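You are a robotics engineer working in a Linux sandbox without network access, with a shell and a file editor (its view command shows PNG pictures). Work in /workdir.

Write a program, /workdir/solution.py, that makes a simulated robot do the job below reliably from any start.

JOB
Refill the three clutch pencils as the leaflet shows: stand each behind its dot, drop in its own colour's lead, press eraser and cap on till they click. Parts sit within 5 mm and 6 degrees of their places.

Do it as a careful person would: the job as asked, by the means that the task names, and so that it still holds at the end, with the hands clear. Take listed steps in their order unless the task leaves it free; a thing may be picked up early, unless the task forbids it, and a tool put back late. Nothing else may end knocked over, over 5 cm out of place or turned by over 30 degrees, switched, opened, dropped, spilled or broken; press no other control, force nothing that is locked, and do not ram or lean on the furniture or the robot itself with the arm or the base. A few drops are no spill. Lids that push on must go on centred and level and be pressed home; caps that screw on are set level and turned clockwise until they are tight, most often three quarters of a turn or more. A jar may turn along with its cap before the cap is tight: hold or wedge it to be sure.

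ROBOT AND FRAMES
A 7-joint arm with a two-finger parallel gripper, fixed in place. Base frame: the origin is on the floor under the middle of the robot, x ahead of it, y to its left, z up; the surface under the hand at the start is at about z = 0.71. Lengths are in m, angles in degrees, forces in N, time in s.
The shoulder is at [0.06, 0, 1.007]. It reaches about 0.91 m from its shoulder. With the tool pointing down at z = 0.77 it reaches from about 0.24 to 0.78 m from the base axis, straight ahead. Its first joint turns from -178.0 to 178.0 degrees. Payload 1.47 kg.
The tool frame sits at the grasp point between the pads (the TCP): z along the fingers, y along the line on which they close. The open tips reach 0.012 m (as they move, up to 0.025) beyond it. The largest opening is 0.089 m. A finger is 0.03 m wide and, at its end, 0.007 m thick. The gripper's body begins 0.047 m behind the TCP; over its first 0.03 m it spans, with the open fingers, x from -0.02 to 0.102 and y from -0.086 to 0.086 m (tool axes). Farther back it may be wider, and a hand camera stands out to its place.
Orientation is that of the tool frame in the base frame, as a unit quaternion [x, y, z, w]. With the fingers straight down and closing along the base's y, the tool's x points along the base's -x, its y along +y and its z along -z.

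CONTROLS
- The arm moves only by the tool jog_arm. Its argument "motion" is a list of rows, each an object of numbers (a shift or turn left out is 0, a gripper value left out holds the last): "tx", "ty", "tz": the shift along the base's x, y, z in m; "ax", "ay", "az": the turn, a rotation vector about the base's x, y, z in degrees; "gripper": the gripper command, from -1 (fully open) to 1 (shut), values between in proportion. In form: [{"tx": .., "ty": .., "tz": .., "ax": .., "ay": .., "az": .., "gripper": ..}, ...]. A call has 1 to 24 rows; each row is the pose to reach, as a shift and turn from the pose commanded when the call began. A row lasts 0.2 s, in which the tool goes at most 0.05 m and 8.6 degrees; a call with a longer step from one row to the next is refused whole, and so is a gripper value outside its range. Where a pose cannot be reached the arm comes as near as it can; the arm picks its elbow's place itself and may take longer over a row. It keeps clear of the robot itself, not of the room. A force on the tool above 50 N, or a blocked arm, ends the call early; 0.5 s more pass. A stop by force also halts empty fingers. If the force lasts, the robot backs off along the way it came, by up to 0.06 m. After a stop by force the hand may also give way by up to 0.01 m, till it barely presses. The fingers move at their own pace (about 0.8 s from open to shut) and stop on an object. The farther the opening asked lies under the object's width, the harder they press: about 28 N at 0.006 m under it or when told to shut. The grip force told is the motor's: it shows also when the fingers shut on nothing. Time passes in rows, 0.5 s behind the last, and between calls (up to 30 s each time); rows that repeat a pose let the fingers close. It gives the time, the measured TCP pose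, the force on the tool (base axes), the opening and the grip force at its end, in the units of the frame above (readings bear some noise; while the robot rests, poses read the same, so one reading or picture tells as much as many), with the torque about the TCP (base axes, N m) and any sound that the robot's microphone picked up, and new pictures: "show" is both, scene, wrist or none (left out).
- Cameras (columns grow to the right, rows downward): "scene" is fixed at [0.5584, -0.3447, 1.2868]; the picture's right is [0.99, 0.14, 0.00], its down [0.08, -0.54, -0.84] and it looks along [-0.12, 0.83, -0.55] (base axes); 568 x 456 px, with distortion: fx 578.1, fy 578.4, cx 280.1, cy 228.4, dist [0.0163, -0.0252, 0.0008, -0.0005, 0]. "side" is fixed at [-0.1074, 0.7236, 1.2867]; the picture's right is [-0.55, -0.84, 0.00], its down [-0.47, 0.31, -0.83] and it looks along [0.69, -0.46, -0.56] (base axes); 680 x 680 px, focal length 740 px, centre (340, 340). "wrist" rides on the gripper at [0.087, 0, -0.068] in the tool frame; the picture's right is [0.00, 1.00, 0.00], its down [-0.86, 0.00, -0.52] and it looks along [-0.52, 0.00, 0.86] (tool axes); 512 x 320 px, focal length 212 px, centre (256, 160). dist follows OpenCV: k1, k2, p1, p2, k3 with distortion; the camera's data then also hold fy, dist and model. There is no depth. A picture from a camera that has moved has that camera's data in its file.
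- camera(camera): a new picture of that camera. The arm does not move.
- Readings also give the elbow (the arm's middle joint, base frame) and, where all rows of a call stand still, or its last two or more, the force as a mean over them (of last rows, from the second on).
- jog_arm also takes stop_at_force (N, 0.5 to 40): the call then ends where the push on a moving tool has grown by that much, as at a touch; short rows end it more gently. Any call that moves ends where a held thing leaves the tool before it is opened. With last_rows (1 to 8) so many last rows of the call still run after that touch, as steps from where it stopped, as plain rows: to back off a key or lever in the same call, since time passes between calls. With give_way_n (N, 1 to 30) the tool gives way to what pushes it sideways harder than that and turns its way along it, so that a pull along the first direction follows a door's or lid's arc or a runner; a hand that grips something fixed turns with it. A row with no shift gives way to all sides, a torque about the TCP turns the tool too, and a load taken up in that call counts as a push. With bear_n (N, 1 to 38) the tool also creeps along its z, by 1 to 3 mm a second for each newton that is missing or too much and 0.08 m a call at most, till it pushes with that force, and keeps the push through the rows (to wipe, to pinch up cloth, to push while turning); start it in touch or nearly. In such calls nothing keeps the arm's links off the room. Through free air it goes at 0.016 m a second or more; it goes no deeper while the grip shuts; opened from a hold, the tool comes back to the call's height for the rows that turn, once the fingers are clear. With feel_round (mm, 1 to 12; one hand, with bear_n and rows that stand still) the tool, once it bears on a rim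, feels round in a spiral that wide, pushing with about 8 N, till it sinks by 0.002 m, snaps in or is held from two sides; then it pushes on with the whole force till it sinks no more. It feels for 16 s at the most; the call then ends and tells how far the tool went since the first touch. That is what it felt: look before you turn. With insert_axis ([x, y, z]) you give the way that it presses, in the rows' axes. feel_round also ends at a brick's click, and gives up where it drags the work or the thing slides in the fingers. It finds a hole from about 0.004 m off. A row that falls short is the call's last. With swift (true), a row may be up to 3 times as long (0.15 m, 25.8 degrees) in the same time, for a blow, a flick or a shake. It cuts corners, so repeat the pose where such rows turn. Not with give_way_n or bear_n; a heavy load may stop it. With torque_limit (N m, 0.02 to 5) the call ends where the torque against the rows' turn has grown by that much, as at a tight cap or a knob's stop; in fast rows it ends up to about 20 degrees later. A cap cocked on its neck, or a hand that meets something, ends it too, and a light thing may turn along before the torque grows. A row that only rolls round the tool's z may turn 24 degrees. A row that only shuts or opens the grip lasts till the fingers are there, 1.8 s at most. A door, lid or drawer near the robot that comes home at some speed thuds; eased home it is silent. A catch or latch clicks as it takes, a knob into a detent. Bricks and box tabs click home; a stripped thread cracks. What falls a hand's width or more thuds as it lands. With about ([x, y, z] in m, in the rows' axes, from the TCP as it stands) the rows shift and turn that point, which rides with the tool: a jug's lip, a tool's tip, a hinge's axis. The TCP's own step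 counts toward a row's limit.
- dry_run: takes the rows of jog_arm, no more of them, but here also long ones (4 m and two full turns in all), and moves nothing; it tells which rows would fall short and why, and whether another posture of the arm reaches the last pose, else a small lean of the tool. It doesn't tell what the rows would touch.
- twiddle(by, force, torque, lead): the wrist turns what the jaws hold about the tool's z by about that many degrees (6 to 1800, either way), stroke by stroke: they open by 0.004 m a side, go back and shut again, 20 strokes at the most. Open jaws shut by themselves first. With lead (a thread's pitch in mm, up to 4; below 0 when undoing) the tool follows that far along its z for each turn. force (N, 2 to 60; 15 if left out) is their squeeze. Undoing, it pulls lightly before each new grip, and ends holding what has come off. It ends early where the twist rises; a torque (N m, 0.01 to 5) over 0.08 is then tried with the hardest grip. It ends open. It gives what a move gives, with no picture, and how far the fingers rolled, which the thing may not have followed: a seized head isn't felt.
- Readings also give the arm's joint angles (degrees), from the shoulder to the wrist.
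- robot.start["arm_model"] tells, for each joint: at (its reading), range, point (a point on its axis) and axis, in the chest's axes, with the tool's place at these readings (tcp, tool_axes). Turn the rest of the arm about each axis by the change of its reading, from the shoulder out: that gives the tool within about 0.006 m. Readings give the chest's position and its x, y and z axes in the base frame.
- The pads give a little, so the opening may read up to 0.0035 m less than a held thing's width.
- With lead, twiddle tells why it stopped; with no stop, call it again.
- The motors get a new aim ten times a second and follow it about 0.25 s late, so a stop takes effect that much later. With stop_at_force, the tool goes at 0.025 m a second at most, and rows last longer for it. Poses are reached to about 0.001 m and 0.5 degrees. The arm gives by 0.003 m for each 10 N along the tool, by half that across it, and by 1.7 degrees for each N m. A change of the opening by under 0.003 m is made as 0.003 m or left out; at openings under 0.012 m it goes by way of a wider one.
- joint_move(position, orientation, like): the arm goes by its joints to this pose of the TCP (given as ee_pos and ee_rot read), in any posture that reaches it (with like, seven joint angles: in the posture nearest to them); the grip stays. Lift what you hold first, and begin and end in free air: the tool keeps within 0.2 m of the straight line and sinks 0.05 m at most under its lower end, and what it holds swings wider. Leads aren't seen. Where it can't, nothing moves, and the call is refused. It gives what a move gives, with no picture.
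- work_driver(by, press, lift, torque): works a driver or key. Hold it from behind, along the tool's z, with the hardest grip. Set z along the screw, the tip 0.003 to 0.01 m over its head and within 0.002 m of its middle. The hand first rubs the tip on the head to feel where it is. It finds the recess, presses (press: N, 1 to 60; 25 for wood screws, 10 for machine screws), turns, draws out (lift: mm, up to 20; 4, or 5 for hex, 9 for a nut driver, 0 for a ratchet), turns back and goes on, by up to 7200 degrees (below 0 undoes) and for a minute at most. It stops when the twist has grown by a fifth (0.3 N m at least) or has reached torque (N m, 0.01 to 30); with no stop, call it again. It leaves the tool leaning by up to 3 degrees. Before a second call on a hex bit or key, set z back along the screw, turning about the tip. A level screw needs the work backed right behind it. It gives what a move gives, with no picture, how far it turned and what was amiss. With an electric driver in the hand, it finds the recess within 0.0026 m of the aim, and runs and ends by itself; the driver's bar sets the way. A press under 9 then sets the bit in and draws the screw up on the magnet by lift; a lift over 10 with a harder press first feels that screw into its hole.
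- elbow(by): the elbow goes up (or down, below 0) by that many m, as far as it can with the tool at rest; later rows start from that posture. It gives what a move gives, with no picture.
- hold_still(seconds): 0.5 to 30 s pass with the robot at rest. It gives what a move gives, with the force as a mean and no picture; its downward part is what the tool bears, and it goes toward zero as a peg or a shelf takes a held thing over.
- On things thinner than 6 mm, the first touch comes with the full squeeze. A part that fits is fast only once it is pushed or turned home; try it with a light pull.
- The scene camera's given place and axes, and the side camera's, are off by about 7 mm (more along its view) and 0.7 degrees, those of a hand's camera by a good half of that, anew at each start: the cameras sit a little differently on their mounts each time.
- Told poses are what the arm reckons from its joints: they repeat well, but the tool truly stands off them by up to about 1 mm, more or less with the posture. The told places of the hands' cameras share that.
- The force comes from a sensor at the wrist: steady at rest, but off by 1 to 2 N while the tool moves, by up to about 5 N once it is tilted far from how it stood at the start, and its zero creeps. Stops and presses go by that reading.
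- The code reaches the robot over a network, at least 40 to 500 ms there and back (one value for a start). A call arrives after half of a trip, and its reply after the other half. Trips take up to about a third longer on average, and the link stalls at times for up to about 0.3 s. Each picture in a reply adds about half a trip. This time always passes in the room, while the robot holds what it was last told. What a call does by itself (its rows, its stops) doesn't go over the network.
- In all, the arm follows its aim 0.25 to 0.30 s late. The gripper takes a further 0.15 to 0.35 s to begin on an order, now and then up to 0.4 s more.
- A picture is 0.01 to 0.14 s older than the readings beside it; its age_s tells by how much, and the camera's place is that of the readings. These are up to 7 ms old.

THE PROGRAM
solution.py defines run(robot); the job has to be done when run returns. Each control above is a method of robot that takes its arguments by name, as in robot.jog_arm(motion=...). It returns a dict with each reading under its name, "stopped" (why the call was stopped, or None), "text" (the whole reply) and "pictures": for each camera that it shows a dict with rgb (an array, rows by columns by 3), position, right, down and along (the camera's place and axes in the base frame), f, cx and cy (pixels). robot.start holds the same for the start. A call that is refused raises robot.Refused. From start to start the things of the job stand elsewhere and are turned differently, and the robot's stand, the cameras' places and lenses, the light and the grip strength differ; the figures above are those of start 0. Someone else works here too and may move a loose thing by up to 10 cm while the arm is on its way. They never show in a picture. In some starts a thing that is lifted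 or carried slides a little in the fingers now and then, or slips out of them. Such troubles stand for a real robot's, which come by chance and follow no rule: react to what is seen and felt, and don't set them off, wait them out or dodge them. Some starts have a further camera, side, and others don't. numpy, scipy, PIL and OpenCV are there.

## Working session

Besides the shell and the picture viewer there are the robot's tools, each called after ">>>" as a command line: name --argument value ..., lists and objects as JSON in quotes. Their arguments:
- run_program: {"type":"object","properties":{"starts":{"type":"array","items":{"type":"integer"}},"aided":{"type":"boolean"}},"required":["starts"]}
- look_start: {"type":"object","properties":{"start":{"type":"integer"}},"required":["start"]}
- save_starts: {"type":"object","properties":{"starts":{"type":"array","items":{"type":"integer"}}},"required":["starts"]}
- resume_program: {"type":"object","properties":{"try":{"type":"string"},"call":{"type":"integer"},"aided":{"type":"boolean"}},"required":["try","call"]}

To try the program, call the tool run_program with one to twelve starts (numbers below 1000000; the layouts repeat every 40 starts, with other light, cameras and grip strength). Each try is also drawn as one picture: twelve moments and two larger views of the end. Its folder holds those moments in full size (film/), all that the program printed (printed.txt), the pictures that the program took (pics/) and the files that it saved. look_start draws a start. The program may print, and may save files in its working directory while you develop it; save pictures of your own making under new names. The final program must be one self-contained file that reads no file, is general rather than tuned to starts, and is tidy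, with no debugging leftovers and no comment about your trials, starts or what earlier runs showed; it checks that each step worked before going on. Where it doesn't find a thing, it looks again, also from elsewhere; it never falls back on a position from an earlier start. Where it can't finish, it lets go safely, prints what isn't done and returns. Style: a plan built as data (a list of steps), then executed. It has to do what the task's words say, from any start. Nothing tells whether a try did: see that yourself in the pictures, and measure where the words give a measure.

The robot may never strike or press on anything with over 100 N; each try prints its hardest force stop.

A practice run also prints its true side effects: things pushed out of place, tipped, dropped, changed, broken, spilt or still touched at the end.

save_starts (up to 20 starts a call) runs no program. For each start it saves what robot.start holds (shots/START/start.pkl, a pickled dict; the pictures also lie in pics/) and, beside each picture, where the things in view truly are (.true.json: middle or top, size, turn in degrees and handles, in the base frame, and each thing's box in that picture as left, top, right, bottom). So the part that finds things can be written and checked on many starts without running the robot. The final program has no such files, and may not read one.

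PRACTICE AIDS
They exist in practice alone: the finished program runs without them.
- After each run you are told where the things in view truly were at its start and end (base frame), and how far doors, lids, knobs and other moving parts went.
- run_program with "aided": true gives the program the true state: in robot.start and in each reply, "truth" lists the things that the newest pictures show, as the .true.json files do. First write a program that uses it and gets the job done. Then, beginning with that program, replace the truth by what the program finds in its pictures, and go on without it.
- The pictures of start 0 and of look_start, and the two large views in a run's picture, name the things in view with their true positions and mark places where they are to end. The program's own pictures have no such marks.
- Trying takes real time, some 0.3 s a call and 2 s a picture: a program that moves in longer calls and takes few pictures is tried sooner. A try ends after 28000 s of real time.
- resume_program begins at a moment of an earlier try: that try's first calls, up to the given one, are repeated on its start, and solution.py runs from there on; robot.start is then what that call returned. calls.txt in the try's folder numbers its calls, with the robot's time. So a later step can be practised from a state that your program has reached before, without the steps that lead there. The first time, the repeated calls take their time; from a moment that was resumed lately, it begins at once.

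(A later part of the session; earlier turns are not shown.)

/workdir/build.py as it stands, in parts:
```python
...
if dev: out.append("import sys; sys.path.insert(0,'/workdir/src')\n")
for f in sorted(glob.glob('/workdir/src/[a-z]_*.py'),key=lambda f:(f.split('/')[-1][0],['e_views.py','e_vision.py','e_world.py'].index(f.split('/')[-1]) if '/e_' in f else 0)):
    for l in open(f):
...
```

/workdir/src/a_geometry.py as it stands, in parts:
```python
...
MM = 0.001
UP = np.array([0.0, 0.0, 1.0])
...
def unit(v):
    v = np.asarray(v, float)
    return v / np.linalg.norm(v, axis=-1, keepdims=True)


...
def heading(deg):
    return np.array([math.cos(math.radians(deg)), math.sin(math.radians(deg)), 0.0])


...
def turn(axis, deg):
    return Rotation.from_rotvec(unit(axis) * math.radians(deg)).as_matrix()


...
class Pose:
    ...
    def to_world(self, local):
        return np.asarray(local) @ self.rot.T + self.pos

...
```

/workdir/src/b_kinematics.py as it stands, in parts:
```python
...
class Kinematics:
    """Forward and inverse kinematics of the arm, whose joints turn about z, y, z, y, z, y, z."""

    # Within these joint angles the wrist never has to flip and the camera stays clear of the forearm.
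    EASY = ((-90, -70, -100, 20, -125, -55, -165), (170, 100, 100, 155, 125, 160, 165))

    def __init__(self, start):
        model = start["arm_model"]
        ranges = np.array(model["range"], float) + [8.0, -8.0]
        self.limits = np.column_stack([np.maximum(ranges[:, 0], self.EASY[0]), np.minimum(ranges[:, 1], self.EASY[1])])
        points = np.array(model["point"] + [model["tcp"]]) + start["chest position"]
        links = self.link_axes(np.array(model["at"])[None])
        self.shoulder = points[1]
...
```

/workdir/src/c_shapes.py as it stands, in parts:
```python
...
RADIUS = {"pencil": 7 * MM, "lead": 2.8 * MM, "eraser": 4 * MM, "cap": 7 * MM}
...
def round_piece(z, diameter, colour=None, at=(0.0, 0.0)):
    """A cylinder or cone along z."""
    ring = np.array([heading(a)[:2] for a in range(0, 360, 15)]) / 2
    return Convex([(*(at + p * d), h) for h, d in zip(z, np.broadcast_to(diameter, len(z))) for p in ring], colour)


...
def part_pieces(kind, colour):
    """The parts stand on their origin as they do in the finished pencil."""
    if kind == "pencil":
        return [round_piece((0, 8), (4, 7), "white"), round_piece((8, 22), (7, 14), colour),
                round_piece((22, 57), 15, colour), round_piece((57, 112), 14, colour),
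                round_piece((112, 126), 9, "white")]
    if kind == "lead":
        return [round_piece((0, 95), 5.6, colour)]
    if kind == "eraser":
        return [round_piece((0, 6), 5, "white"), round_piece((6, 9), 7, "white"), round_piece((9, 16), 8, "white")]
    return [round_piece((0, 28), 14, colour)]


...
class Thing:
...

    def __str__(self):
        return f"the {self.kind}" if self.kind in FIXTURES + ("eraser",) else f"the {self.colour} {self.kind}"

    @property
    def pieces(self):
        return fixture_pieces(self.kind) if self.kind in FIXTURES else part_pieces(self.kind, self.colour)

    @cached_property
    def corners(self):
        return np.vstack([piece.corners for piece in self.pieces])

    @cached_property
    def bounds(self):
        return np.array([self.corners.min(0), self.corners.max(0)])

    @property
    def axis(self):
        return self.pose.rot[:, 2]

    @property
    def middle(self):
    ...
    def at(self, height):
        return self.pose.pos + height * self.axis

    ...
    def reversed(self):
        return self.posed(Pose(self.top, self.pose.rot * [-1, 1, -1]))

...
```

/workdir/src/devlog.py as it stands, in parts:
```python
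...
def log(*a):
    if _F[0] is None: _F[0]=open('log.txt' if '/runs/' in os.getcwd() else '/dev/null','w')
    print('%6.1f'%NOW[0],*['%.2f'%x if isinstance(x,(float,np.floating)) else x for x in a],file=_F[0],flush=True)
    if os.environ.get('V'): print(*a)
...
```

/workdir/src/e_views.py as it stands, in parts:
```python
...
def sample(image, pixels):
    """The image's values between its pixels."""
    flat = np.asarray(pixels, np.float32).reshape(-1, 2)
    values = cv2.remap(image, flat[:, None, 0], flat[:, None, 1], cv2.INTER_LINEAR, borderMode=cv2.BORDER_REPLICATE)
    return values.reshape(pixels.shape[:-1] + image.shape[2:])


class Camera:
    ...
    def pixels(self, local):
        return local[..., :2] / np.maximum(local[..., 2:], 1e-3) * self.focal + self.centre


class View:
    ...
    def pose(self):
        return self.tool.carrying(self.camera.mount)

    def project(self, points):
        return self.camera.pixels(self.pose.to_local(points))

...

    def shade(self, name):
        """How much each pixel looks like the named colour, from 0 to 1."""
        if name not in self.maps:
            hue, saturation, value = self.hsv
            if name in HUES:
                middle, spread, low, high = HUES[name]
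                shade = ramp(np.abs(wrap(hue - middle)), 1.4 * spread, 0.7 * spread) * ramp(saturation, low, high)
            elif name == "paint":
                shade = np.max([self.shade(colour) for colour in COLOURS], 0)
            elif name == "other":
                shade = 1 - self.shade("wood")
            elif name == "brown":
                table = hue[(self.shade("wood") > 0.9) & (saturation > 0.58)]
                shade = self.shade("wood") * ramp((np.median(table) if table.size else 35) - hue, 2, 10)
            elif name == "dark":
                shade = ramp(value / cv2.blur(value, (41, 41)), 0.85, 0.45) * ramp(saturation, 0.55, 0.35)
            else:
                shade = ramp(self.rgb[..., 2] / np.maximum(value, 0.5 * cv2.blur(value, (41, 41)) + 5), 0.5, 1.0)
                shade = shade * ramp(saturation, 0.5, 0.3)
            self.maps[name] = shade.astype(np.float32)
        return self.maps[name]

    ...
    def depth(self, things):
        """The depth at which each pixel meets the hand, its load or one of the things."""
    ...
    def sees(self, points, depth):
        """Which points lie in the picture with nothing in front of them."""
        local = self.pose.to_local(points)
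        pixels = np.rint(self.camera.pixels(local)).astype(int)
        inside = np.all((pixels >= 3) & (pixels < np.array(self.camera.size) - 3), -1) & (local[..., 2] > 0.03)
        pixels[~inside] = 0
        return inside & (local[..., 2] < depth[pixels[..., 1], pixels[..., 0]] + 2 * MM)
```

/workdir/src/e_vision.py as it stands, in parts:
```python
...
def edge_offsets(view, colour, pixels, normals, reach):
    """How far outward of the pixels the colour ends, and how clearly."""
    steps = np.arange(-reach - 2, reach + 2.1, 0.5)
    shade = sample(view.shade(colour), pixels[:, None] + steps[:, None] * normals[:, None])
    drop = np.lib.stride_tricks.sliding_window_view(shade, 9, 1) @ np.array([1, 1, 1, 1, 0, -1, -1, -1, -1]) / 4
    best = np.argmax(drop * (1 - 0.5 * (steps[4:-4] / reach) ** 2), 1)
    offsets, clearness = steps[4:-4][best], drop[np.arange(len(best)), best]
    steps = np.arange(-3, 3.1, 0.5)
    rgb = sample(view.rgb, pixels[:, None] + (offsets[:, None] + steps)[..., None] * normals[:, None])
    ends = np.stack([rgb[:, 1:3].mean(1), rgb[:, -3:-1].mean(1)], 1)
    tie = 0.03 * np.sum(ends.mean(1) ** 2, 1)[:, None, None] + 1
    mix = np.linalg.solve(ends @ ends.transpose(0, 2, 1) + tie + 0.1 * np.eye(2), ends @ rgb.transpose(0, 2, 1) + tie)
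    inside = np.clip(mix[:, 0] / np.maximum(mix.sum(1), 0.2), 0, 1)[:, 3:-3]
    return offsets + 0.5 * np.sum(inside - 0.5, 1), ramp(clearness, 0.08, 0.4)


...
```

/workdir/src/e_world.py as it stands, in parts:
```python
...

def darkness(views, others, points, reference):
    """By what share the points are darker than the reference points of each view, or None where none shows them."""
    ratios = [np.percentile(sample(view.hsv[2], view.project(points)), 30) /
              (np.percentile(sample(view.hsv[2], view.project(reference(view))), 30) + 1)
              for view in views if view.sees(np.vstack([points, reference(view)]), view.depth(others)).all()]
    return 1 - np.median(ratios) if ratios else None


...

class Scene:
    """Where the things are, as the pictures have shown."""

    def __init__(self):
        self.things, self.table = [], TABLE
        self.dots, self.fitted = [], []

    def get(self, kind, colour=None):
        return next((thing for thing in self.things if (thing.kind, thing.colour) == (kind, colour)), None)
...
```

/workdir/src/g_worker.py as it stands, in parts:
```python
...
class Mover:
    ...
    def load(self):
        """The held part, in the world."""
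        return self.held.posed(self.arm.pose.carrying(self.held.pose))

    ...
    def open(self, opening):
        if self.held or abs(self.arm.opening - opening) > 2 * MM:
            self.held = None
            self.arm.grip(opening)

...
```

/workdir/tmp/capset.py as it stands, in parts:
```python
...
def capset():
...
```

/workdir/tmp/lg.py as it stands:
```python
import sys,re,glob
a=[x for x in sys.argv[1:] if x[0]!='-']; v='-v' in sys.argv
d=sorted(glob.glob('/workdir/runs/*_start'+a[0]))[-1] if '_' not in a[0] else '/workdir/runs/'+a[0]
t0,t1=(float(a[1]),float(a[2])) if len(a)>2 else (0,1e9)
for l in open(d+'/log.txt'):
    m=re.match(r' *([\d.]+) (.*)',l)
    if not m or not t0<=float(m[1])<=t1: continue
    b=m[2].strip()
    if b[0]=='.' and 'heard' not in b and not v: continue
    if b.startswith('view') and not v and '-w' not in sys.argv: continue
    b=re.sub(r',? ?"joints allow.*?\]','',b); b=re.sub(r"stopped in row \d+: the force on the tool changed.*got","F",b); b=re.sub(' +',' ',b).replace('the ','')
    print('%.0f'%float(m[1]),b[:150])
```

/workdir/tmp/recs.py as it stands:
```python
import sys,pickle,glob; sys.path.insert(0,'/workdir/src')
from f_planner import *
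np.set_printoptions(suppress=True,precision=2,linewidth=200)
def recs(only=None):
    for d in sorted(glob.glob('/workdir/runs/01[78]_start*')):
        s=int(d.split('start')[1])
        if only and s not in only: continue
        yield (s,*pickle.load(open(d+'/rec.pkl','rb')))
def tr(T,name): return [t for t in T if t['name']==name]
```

View /workdir/tmp/a.png

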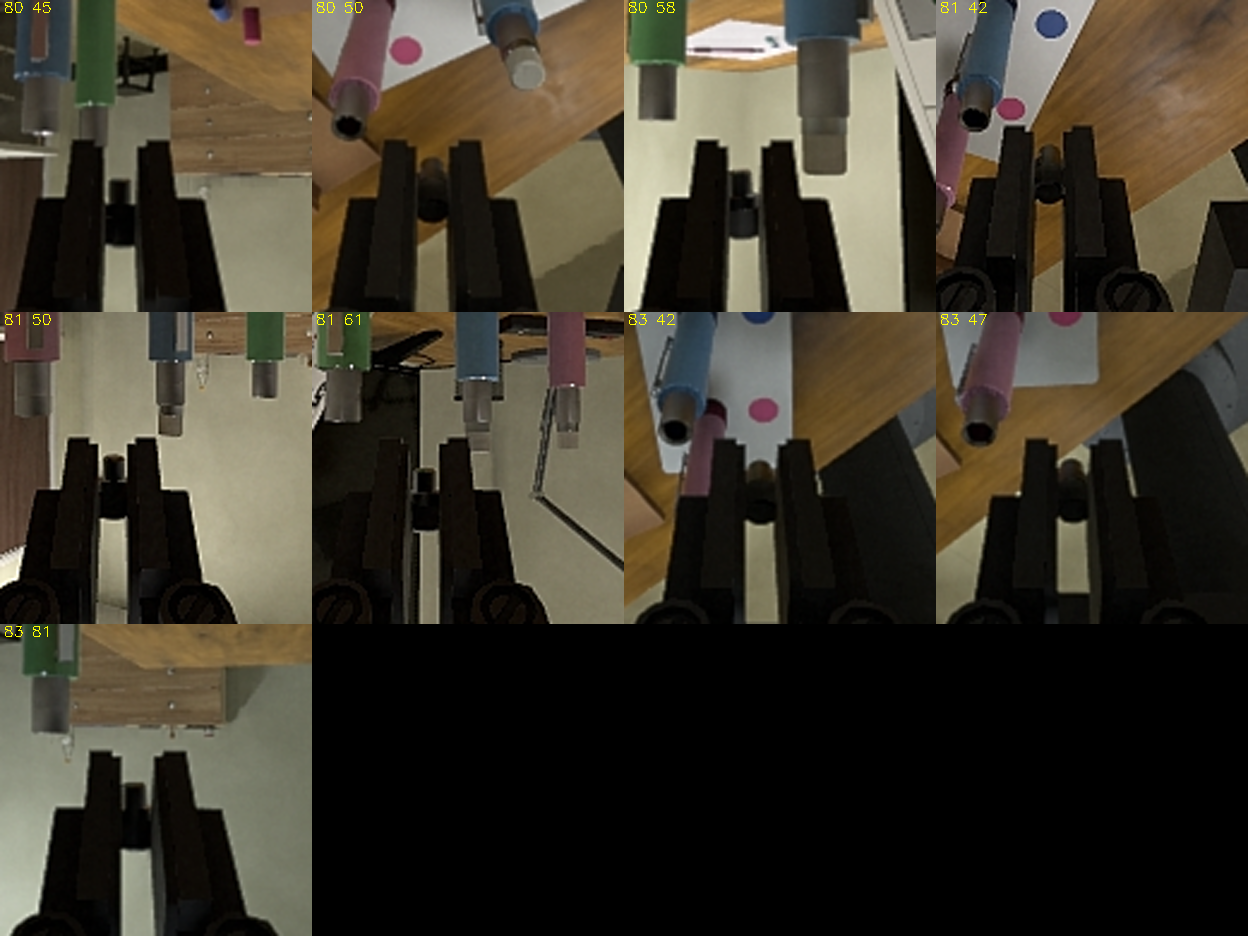

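```bash
cd /workdir && grep -h refused runs/019*/log.txt | cut -c1-330 | sed 's/  */ /g' | awk '{k=$0; sub(/^[^[]*/,"",k); if(NR==1)print $0; else print $1, k}' | head -40; python3 - <<'E'
import json
for t in json.load(open('shots/1/pics/000_scene.true.json'))[:40]:
    if any(k in t['name'] for k in('cap','pencil','eraser plug','stand')): print({k:v for k,v in t.items() if k!='box'})
E
grep -h "examine\|grasp" runs/019_start83/log.txt | grep eraser | cut -c1-150; python3 tmp/lg.py 83 636 1071 | grep -v "refused" | cut -c1-130 | head -50
```

```text
 102.0 refused it found no way there; nothing moved [ 73.7 50.5 -4.1 52.9 -21.7 93. 124.1] [ 62.4 54.6 -1.1 50.4 -43.5 119.8 -50. ]
276.9 [ 12.1 13.8 2.1 116.6 62.4 69.2 54.4] [ 17.5 1.1 29.7 125. -38.8 48.4 -88. ]
735.6 [ 49.4 -9.6 -67.3 114.6 -111.3 -31.9 124.8] [ 59.8 13.1 -1.3 50.9 -27.9 121.3 -36. ]
735.6 [ 49.4 -9.6 -67.3 114.6 -111.3 -31.9 124.8] [ -0.9 8.1 -0. 134.1 -0. 0.9 0. ]
735.6 [ 49.4 -9.6 -67.3 114.6 -111.3 -31.9 124.8] [ 24.2 -10.8 -33.7 124.4 -55.7 -15.5 62.4]
735.6 [ 49.4 -9.6 -67.3 114.6 -111.3 -31.9 124.8] [ 24.2 -25.8 -33.7 124.4 -55.7 -15.5 62.4]
737.4 [ 46.1 -18.7 -66.2 114.8 -107.6 -34.9 122.8] [ -0.9 -3.9 -0. 134.1 -0. 0.9 0. ]
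738.5 [ 46.6 -31.7 -67. 115.6 -106.3 -34.5 121.6] [ -0.9 -16.9 -0. 134.1 -0. 0.9 0. ]
739.7 [ 44.3 -40.9 -69.3 115.8 -100.4 -40.3 118.9] [ -0.9 -31.9 -0. 134.1 -0. 0.9 0. ]
739.7 [ 44.3 -40.9 -69.3 115.8 -100.4 -40.3 118.9] [ 3.8 8.3 -0. 133.9 -0. 1. 0. ]
739.7 [ 44.3 -40.9 -69.3 115.8 -100.4 -40.3 118.9] [ 24. -26.3 -34.7 124.8 -50.2 -19.7 59.5]
739.7 [ 44.3 -40.9 -69.3 115.8 -100.4 -40.3 118.9] [ 24. -41.3 -34.7 124.8 -50.2 -19.7 59.5]
741.5 [ 42. -48.1 -70.9 116.4 -95.3 -45.2 116.8] [ 3.8 -3.7 -0. 133.9 -0. 1. 0. ]
742.5 [ 40.4 -55.9 -73.2 116.4 -91.7 -50.1 116.6] [ 3.8 -16.7 -0. 133.9 -0. 1. 0. ]
743.7 [ 38.1 -59.6 -79.3 116.1 -84.5 -60.8 117. ] [ 3.8 -31.7 -0. 133.9 -0. 1. 0. ]
743.7 [ 38.1 -59.6 -79.3 116.1 -84.5 -60.8 117. ] [ 8.4 9.1 -0. 132.8 -0. 1.2 0. ]
746.4 [ 24.5 -35.7 -40. 124.8 -40.6 -29.5 56.4] [ 8.4 9.1 -0. 132.8 -0. 1.2 0. ]
1307.6 [ 25.9 -5.2 11.3 141.5 73.6 36.6 67.5] [ 8.6 13.9 -1. 133.8 -2.3 -13.9 2. ]
971.5 [ 62.9 8.4 6. 136.1 -74.1 -19.1 52.1] [ 43.7 44.7 -2.8 65.8 -30.7 100.7 -46. ]
971.5 [ 62.9 8.4 6. 136.1 -74.1 -19.1 52.1] [ 53.3 16.6 1.6 100.9 -52.4 40.8 3.1]
971.5 [ 62.9 8.4 6. 136.1 -74.1 -19.1 52.1] [ 53.3 1.6 1.6 100.9 -52.4 40.8 3.1]
974.3 [ 61.9 -3.6 6.9 135.8 -74.8 -19.1 53. ] [ 43.7 32.7 -2.8 65.8 -30.7 100.7 -46. ]
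976.1 [ 61.4 -16.5 7.4 135.8 -74.5 -19.5 52.9] [ 43.7 19.7 -2.8 65.8 -30.7 100.7 -46. ]
978.1 [ 62.5 -31.5 6.1 135.8 -75.1 -19.4 53. ] [ 43.7 4.7 -2.8 65.8 -30.7 100.7 -46. ]
978.1 [ 62.5 -31.5 6.1 135.8 -75.1 -19.4 53. ] [ 76.2 10.3 5.6 133.3 -19.1 -3.8 16. ]
 493.3   examine the eraser 0.72 [619.3 109.7 723. ] yaw 57 z 1.00 rw 0.00
 493.3   grasp the eraser fitting lean 0 22.09 [  11.   21.   -0.   97.    0.   61. -124.]
 583.6   examine the eraser 0.66 [653.9  80.8 722.8] yaw -44 z 1.00 rw 0.00
 583.6   grasp the eraser fitting lean 0 21.99 [ 7. 27.  1. 88. -0. 64. 68.]
 663.9   examine the eraser 0.78 [653.1 241.9 714.4] yaw 20 z -0.01 rw 0.00
 663.9   grasp the eraser spare lean -180 30.11 [22. 37.  0. 75. -0. 68. 92.]
 748.6   examine the eraser 0.82 [186.7 541.8 714. ] yaw -100 z -0.02 rw 0.00
 748.6   grasp the eraser fitting lean -54 22.00 [ 87.   4.  -7. 138.  28.   1. -28.]
 795.4   examine the eraser 0.20 [560.5 198.7 717.8] yaw 73 z -1.00 rw 0.00
 939.5   examine the eraser 0.80 [105.1 541.6 713.6] yaw -82 z 0.01 rw 0.00
 939.5   grasp the eraser fitting lean -45 22.00 [ 68.   9.  -0. 135. -77. -21.  54.]
1027.7   examine the eraser 0.83 [114.6 588.3 713.7] yaw -98 z -0.03 rw 0.00
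1027.7   grasp the eraser fitting lean -55 22.00 [ 87.  10.  -4. 132. -11.   1.  12.]
636 STEP press an eraser into right pencil cpu 24
664 examine eraser 0.78 [653.1 241.9 714.4] yaw 20 z -0.01 rw 0.00
664 grasp eraser spare lean -180 30.11 [22. 37. 0. 75. -0. 68. 92.]
683 last look 0.73 0.79 [ 0.1 0.1 -0. ] -5.17
691 touch 0.89 [0.5 0.1 0.3]
693 gripped eraser 16.40 [0.5 0.1 0.6]
696 park at [185.9 542. 734.7]
749 examine eraser 0.82 [186.7 541.8 714. ] yaw -100 z -0.02 rw 0.00
749 grasp eraser fitting lean -54 22.00 [ 87. 4. -7. 138. 28. 1. -28.]
765 last look 0.00 0.00 [0. 0. 0.] 0.00
765 TROUBLE eraser isn't where it was
769 STEP press an eraser into right pencil cpu 26
795 examine eraser 0.20 [560.5 198.7 717.8] yaw 73 z -1.00 rw 0.00
795 search eraser None 0
815 loose eraser None [('0.40', array([722., 92., 725.]), array([-0.9, -0.5, 0. ])), ('0.33', array([651., 151., 725.]), array([-0
815 search eraser None 1
906 loose eraser None [('0.53', array([103., 541., 714.]), array([ 0.6, -0.8, 0. ])), ('0.42', array([ 69., 932., 714.]), array([-
940 examine eraser 0.80 [105.1 541.6 713.6] yaw -82 z 0.01 rw 0.00
940 grasp eraser fitting lean -45 22.00 [ 68. 9. -0. 135. -77. -21. 54.]
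958 last look 0.82 0.82 [ 0.1 0.5 -0. ] -1.29
966 touch 0.55 [-0.3 0.3 0.4]
968 gripped eraser 8.10 [-0.3 0.2 0.4]
972 setting [ 44. 45. -3. 66. -31. 101. -46.] side 90
978 TROUBLE arm found no way there
978 park at [113.2 581.2 739.1]
1001 STEP press an eraser into right pencil cpu 36
1028 examine eraser 0.83 [114.6 588.3 713.7] yaw -98 z -0.03 rw 0.00
1028 grasp eraser fitting lean -55 22.00 [ 87. 10. -4. 132. -11. 1. 12.]
1044 last look 0.79 0.82 [-0.1 -0.1 -0. ] -1.30
1052 touch 0.49 [-0.2 -0.9 0.4]
1054 gripped eraser 8.10 [-0.2 -0.9 0.4]
1057 setting [ 53. 27. -6. 97. -49. 82. -54.] side 120
1071 in hand 0.09 tip [-0.2 1.2 0.5] lean 0.11 hover 12.00
1071 pencil 0.55 moved [ 1.4 -0.7 -0.9] top [ 0.5 -1.1 81.5]Traceback (most recent call last):
  File "<stdin>", line 2, in <module>
KeyError: slice(None, 40, None)
```

```bash
cd /workdir && python3 - <<'E'
import sys; sys.path.insert(0,'/workdir/tmp')
from recs import *
for s,start,L,T in recs([41]):
    for t in T:
        if any(k in t['name'] for k in('cap','pencil','eraser plug','lead')): print({k:v for k,v in t.items() if k!='box'})
E
cat tmp/p1.py
python3 - <<'E'
import sys,glob,cv2,numpy as np
fs=sorted(glob.glob('/workdir/runs/019_start80/pics/*_wrist.png'),key=lambda f:int(f.split('/')[-1].split('_')[0]))
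ims=[cv2.resize((cv2.imread(fs[i+1])[40:260,176:336]*1.4).clip(0,255).astype(np.uint8),None,fx=2,fy=2,interpolation=cv2.INTER_CUBIC) for i in (13,28,32,81)]
cv2.imwrite('/workdir/tmp/a.png',np.hstack(ims))
E
```

```text
{'name': 'pencil rest', 'centre': [0.144, 0.474, 0.723], 'size': [0.16, 0.15, 0.027], 'yaw': -36.0, 'tilt': 0, 'foot_top_z': [0.71, 0.737]}
{'name': 'pencil stand', 'centre': [0.372, 0.359, 0.738], 'size': [0.176, 0.07, 0.056], 'yaw': -24.0, 'tilt': 0, 'foot_top_z': [0.71, 0.766]}
{'name': 'clutch pencil', 'centre': [0.147, 0.472, 0.738], 'size': [0.016, 0.014, 0.126], 'yaw': 144.0, 'tilt': 91, 'foot_top_z': [0.729, 0.747]}
{'name': 'colour lead', 'centre': [0.583, 0.195, 0.769], 'size': [0.006, 0.006, 0.095], 'yaw': -45.0, 'tilt': 0, 'foot_top_z': [0.721, 0.816]}
{'name': 'clutch pencil', 'centre': [0.175, 0.511, 0.738], 'size': [0.016, 0.014, 0.126], 'yaw': 144.0, 'tilt': 91, 'foot_top_z': [0.729, 0.747]}
{'name': 'colour lead', 'centre': [0.52, 0.258, 0.769], 'size': [0.006, 0.006, 0.095], 'yaw': -45.0, 'tilt': 0, 'foot_top_z': [0.721, 0.816]}
{'name': 'clutch pencil', 'centre': [0.118, 0.434, 0.738], 'size': [0.016, 0.014, 0.126], 'yaw': 144.0, 'tilt': 91, 'foot_top_z': [0.729, 0.747]}
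{'name': 'colour lead', 'centre': [0.551, 0.226, 0.769], 'size': [0.006, 0.006, 0.095], 'yaw': -45.0, 'tilt': 0, 'foot_top_z': [0.721, 0.816]}
{'name': 'eraser plug', 'centre': [0.484, 0.223, 0.723], 'size': [0.008, 0.008, 0.016], 'yaw': -45.0, 'tilt': 0, 'foot_top_z': [0.715, 0.731]}
{'name': 'push cap', 'centre': [0.513, 0.124, 0.735], 'size': [0.014, 0.014, 0.028], 'yaw': -45.0, 'tilt': 0, 'foot_top_z': [0.721, 0.749]}
{'name': 'eraser plug', 'centre': [0.491, 0.28, 0.714], 'size': [0.008, 0.008, 0.016], 'yaw': 120.0, 'tilt': 92, 'foot_top_z': [0.709, 0.719]}
{'name': 'push cap', 'centre': [0.494, 0.158, 0.728], 'size': [0.014, 0.014, 0.028], 'yaw': 20.0, 'tilt': 90, 'foot_top_z': [0.721, 0.735]}
{'name': 'eraser plug', 'centre': [0.616, 0.177, 0.714], 'size': [0.008, 0.008, 0.016], 'yaw': -32.0, 'tilt': 92, 'foot_top_z': [0.709, 0.719]}
{'name': 'push cap', 'centre': [0.449, 0.188, 0.735], 'size': [0.014, 0.014, 0.028], 'yaw': -45.0, 'tilt': 0, 'foot_top_z': [0.721, 0.749]}
{'name': 'pencil leaflet', 'centre': [0.551, 0.489, 0.843], 'size': [0.42, 0.193, 0.265], 'yaw': -56.0, 'tilt': 0, 'foot_top_z': [0.71, 0.975]}
{'name': 'lead tube', 'centre': [1.021, 0.176, 0.714], 'size': [0.012, 0.006, 0.071], 'yaw': 87.0, 'tilt': 90, 'foot_top_z': [0.71, 0.717]}
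from draw import *
import time
CAL=pickle.load(open('cal.pkl','rb')); W=pickle.load(open('found.pkl','rb'))
for s,st,L,T in recs(list(W)):
    S=W[s]; S.fitted=[]; cam=Camera(st); cam.mount,cam.gains,sp=CAL[s]; V=mkviews(cam,L)
    ok=S.read_dots([v for t,v in V if t=='stand']); S.add_rest(); P=Planner(st,S)
    C=S.clearings([v for t,v in V if t in('sweep','rack')])
    print(s,ok,S.dots,len(C),'%.3f'%max(w for p,w in C))
    for kind in ('pencil','lead','eraser','cap'):
        out=[]
        for i,h in enumerate((1,0,2)):
            c=S.dots[h]; part=S.loose(kind,None if kind=='eraser' else c)[0]; t0=time.time()
            pen=S.get('pencil',c); seat=S.on_stand(h,4)-UP*.044 if kind=='pencil' else pen.top-UP*{'lead':.04,'eraser':.006,'cap':.014}[kind]
            g=P.fitting_grasp(part,seat,[] if kind=='pencil' else [pen]); txt=''
            if g is None:
                g=P.spare_grasp(part); txt='SPARE'
                if g:
                    held=part.posed(g.pose.seeing(part.pose)); S.forget(part); k=P.parking(held,g.opening-.008,C)
                    if k:
                        part=held.posed(k.pose.carrying(held.pose)); S.things.append(part); g=P.fitting_grasp(part,seat,[] if kind=='pencil' else [pen])
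                    else: txt+=' NOPARK'; g=None
            if g is None: out.append(txt+' NONE'); S.forget(part); continue
            held=part.posed(g.pose.seeing(part.pose)); S.forget(part); cost,k=P.setting(held,seat,[] if kind=='pencil' else [pen])
            out.append('%s%s lean %.0f op %.0f set %.1f %.1fs'%(txt,'-' if part.lying else '^',upright_lean(held),g.opening*1000,cost,time.time()-t0))
            t=part.posed(Pose(seat if kind!='lead' else pen.at(.012),np.eye(3))); S.things.append(t); S.fitted.append(t)
        print('  ',kind,' | '.join(out))
```

View /workdir/tmp/a.png

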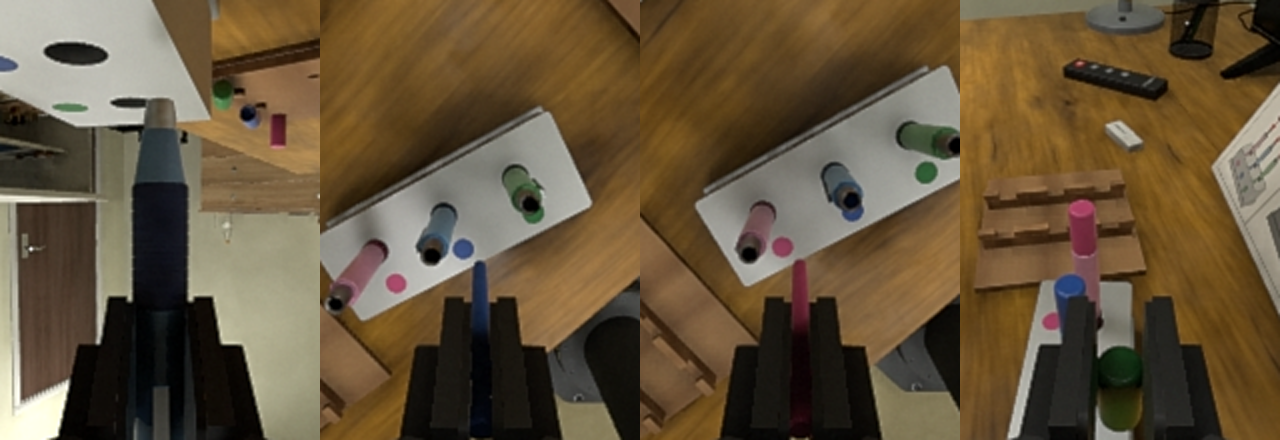

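```bash
cd /workdir && cp -r src tmp/src_v1 && python3 - <<'E'
import re
def sub(f,a,b,n=1):
    s=open('src/'+f).read(); assert s.count(a)>=1,(f,a); open('src/'+f,'w').write(s.replace(a,b) if n==0 else s.replace(a,b,n))
# geometry: unused helpers
s=open('src/a_geometry.py').read()
s=re.sub(r'def across\(axis\):.*?\n\n\n','',s,flags=re.S)
s=re.sub(r'\n    def toward\(self, other, share\):.*?@ self.rot\)\n','',s,flags=re.S)
open('src/a_geometry.py','w').write(s)
sub('b_kinematics.py','(-90, -70, -100, 20, -125, -55, -165)','(-90, -70, -100, 20, -125, 2, -165)')
sub('c_shapes.py','''round_piece((0, 8), (4, 7), "white")''','''round_piece((0, 8), (4, 7), "any")''')
sub('c_shapes.py','''round_piece((112, 126), 9, "white")]''','''round_piece((112, 126), 9, "any"), round_piece((126, 126.05), 6.3, "bore")]''')
sub('c_shapes.py','''        return [round_piece((0, 6), 5, "white"), round_piece((6, 9), 7, "white"), round_piece((9, 16), 8, "white")]''',
'''        return [round_piece(z, width, colour or "white") for z, width in (((0, 6), 5), ((6, 9), 7), ((9, 16), 8))]''')
sub('e_vision.py','''    shade = sample(view.shade(colour), pixels[:, None] + steps[:, None] * normals[:, None])
    drop = np.lib.stride_tricks.sliding_window_view(shade, 9, 1) @ np.array([1, 1, 1, 1, 0, -1, -1, -1, -1]) / 4
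''','''    image = view.tones if colour in ("any", "bore") else view.shade(colour)
    shade = sample(image, pixels[:, None] + steps[:, None] * normals[:, None])
    drop = np.lib.stride_tricks.sliding_window_view(shade, 9, 1) @ np.array([1, 1, 1, 1, 0, -1, -1, -1, -1]) / 4
    if image is view.tones:
        drop = np.abs(drop).max(-1) if colour == "any" else -drop.min(-1)
''')
sub('e_views.py','''    def shade(self, name):''','''    @cached_property
    def tones(self):
        """For edges of metal, and of things in shadow, which may be lighter or darker than what is behind them."""
        return 0.6 * np.log(cv2.GaussianBlur(self.rgb, (0, 0), 0.6) + 15)

    def shade(self, name):''')
s=open('src/e_world.py').read()
i,j=s.index('def darkness('),s.index('class Scene:')
s=s[:i]+'''def darkness(views, others, points, reference, tone):
    """By what share the points are darker than the reference points of each view, or None where none shows them."""
    def level(view, where):
        return np.median(tone(sample(view.rgb, view.project(where)))) + 2

    ratios = [level(view, points) / level(view, reference(view))
              for view in views if view.sees(np.vstack([points, reference(view)]), view.depth(others)).all()]
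    return 1 - np.median(ratios) if ratios else None


def right_way(thing, views, others):
    """Above 0 where a pencil's dark grip or a cap's dark mouth is at the end that its pose says, else below 0."""
    if thing.kind == "pencil":
        grip = np.outer((0.03, 0.04, 0.05), UP)
        return darkness(views, others, thing.pose.to_world(grip), lambda _: thing.reversed().pose.to_world(grip),
                        lambda rgb: rgb.max(-1)) or 0.0
    if thing.kind != "cap":
        return 0.0

    def body(view):
        out = unit(np.cross(thing.axis, np.cross(view.pose.pos - thing.middle, thing.axis)))
        return np.array([thing.at(h * MM) + turn(thing.axis, a) @ out * RADIUS["cap"]
                         for h, a in product((7, 12, 16, 21), (-30, -10, 10, 30))])

    # A closed end may lie in shadow too, but only the inside lacks the light that the paint absorbs.
    verdict, absorbed = 0.0, 1 if thing.colour == "pink" else 0
    for way, sign in ((thing, 1), (thing.reversed(), -1)):
        facing = [view for view in views if 0.4 < unit(way.middle - view.pose.pos) @ way.axis < 0.93]
        face = way.pose.to_world([heading(a) * r * MM for a, r in product(range(0, 360, 30), (2, 3.5))])
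        dark = darkness(facing, others, face, body, lambda rgb: rgb[..., absorbed])
        verdict += 0.0 if dark is None else sign * np.clip(2 * (dark - 0.58), -0.4, 0.4)
    return verdict


'''+s[j:]
open('src/e_world.py','w').write(s)
E
cd tmp && python3 - <<'E'
from capset import *
mouthM={1,2,3,5,12,13,14,15,19,23,24,25}
print([ '%d:%.2f'%(k,right_way(t,vs,[])*(1 if k in mouthM else -1)) for k,(s,t,vs) in enumerate(capset())])
E
sed -i "s/'eraser':.006,'cap':.014/'eraser':.006,'cap':.014/" p1.py; python3 p1.py 2>&1 | cut -c1-170 | grep -v lead
```

```text
['0:-0.00', '1:0.80', '2:0.71', '3:0.75', '4:-0.00', '5:0.80', '6:-0.00', '7:-0.00', '8:-0.00', '9:-0.00', '10:-0.00', '11:-0.00', '12:0.80', '13:0.80', '14:0.71', '15:0.80', '16:0.69', '17:0.46', '18:0.66', '19:0.80', '20:0.40', '21:0.39', '22:0.72', '23:0.80', '24:0.80', '25:0.80']
41 True ('pink', 'blue', 'green') 980 0.252
   pencil - lean -55 op 29 set 0.6 0.3s | - lean -55 op 29 set 0.6 0.3s | - lean -53 op 29 set 0.6 0.5s
   eraser ^ lean -0 op 22 set 0.0 0.9s | SPARE- lean -60 op 22 set 0.1 2.1s | SPARE- lean -60 op 22 set 0.2 3.3s
   cap - lean 79 op 28 set 0.5 0.4s | ^ lean 15 op 28 set 0.4 0.1s | ^ lean 13 op 28 set 0.1 0.2s
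43 True ('pink', 'blue', 'green') 964 0.255
   pencil - lean -54 op 29 set 0.5 0.2s | - lean -54 op 29 set 0.5 0.3s | - lean -55 op 29 set 0.6 0.4s
   eraser SPARE- lean -60 op 22 set 0.1 1.2s | ^ lean 1 op 22 set 0.6 1.0s | ^ lean -1 op 22 set 0.0 0.9s
   cap ^ lean 16 op 29 set 0.4 0.1s | ^ lean 15 op 29 set 0.5 0.1s | SPARE- lean -60 op 28 set 0.1 4.5s
40 True ('pink', 'blue', 'green') 902 0.240
   pencil - lean -55 op 29 set 0.6 0.2s | - lean -54 op 29 set 0.6 0.3s | - lean -55 op 29 set 0.6 0.5s
   eraser SPARE- lean -53 op 22 set 0.4 3.9s | ^ lean -0 op 22 set 0.0 0.9s | SPARE- lean -53 op 22 set 0.5 1.0s
   cap - lean -60 op 28 set 0.2 0.5s | ^ lean 14 op 28 set 0.0 0.0s | - lean 81 op 28 set 0.4 0.3s
42 True ('pink', 'blue', 'green') 914 0.261
   pencil - lean 81 op 29 set 0.4 0.5s | - lean -61 op 29 set 0.3 0.3s | - lean -53 op 29 set 0.6 0.5s
   eraser SPARE- lean -53 op 22 set 0.1 4.1s | - lean 60 op 22 set 0.5 0.2s | SPARE- lean -60 op 22 set 0.4 2.2s
   cap ^ lean 15 op 29 set 0.0 0.0s | SPARE- lean -59 op 28 set 0.1 3.8s | ^ lean 16 op 28 set 0.0 0.0s
44 True ('pink', 'blue', 'green') 1022 0.263
   pencil - lean -55 op 29 set 0.6 0.2s | - lean -54 op 29 set 0.5 0.3s | - lean -54 op 29 set 0.5 0.3s
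   eraser ^ lean -0 op 22 set 0.6 2.2s | SPARE- lean -61 op 22 set 0.1 2.5s | SPARE- lean -60 op 22 set 0.0 3.1s
   cap ^ lean 15 op 28 set 0.4 0.2s | ^ lean 16 op 28 set 0.4 0.1s | - lean 80 op 28 set 0.7 0.5s
46 True ('pink', 'blue', 'green') 894 0.256
   pencil - lean -61 op 29 set 0.2 0.3s | - lean -54 op 29 set 0.6 0.4s | - lean -54 op 29 set 0.6 0.3s
   eraser - lean -45 op 22 set 0.2 0.1s | - lean -52 op 22 set 0.3 0.1s | SPARE- lean -60 op 22 set 0.4 1.0s
   cap SPARE- lean -45 op 28 set 0.2 4.1s | ^ lean 15 op 29 set 0.0 0.0s | ^ lean 16 op 28 set 0.0 0.0s
47 True ('pink', 'blue', 'green') 998 0.255
   pencil - lean -56 op 29 set 0.6 0.4s | - lean -55 op 29 set 0.6 0.3s | - lean -55 op 29 set 0.6 0.4s
   eraser SPARE- lean -53 op 22 set 0.0 3.1s | - lean 64 op 12 set 0.4 0.2s | SPARE- lean -53 op 22 set 0.1 5.0s
   cap ^ lean 16 op 28 set 0.4 0.1s | ^ lean 15 op 28 set 0.3 0.1s | ^ lean 16 op 28 set 0.1 0.1s
49 True ('pink', 'blue', 'green') 891 0.258
   pencil - lean -55 op 29 set 0.6 0.4s | - lean -54 op 29 set 0.6 0.3s | - lean -55 op 29 set 0.6 0.3s
   eraser SPARE- lean -53 op 22 set 0.2 2.5s | - lean -60 op 22 set 0.3 0.1s | SPARE- lean -57 op 22 set 0.1 5.8s
   cap ^ lean 15 op 28 set 0.0 0.0s | ^ lean 15 op 28 set 0.0 0.0s | SPARE- lean -53 op 28 set 0.1 3.8s
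51 True ('pink', 'blue', 'green') 1062 0.264
   pencil - lean -56 op 29 set 0.6 0.3s | - lean -56 op 29 set 0.6 0.4s | - lean -53 op 29 set 0.5 0.3s
   eraser - lean 60 op 22 set 0.6 0.2s | - lean 60 op 22 set 0.4 0.3s | SPARE- lean -60 op 22 set 0.2 1.8s
   cap ^ lean 15 op 29 set 0.2 0.1s | ^ lean 15 op 28 set 0.5 0.2s | ^ lean 15 op 28 set 0.4 0.1s
52 True ('pink', 'blue', 'green') 973 0.238
   pencil - lean -55 op 29 set 0.5 0.2s | - lean -55 op 29 set 0.6 0.3s | - lean -53 op 29 set 0.5 0.5s
   eraser SPARE- lean -60 op 22 set 0.5 1.8s | SPARE- lean -60 op 22 set 0.1 5.3s | SPARE- lean -59 op 22 set 0.2 6.6s
   cap - lean -45 op 28 set 0.1 1.4s | ^ lean 15 op 28 set 0.1 0.1s | ^ lean 14 op 29 set 0.4 0.3s
53 True ('pink', 'blue', 'green') 944 0.235
   pencil - lean -55 op 29 set 0.6 0.2s | - lean -55 op 29 set 0.6 0.5s | - lean -54 op 29 set 0.6 0.5s
   eraser - lean 52 op 22 set 0.4 0.4s | - lean -45 op 22 set 0.1 0.0s | SPARE- lean -60 op 22 set 0.3 3.5s
   cap ^ lean 14 op 28 set 0.0 0.1s | ^ lean 15 op 28 set 0.0 0.1s | - lean 81 op 28 set 0.6 0.4s
55 True ('pink', 'blue', 'green') 885 0.222
   pencil - lean 81 op 29 set 0.4 0.5s | - lean -62 op 29 set 0.2 0.4s | - lean -54 op 29 set 0.6 0.4s
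   eraser SPARE- lean -54 op 22 set 0.1 1.8s | SPARE- lean -52 op 22 set 0.1 6.2s | - lean -45 op 22 set 0.6 0.0s
   cap - lean 79 op 28 set 0.5 0.4s | ^ lean 15 op 28 set 0.0 0.0s | ^ lean 15 op 28 set 0.0 0.0s
59 True ('pink', 'blue', 'green') 977 0.251
   pencil - lean -55 op 29 set 0.6 0.3s | - lean -55 op 29 set 0.6 0.3s | - lean -54 op 29 set 0.6 0.5s
   eraser SPARE- lean -53 op 22 set 0.3 2.8s | SPARE- lean -60 op 22 set 0.1 3.5s | SPARE- lean -53 op 22 set 0.1 4.2s
   cap ^ lean 14 op 28 set 0.0 0.2s | SPARE- lean -54 op 28 set 0.1 4.5s | ^ lean 15 op 29 set 0.0 0.1s
73 True ('pink', 'blue', 'green') 875 0.241
   pencil - lean 82 op 29 set 0.5 0.5s | - lean 74 op 29 set 0.4 0.5s | - lean -61 op 29 set 0.2 0.2s
   eraser SPARE- lean -53 op 22 set 0.1 4.2s | SPARE- lean -53 op 22 set 0.1 3.6s | SPARE- lean -53 op 22 set 0.1 4.8s
   cap ^ lean 15 op 28 set 0.0 0.0s | ^ lean 15 op 28 set 0.0 0.0s | ^ lean 16 op 28 set 0.0 0.0s
```

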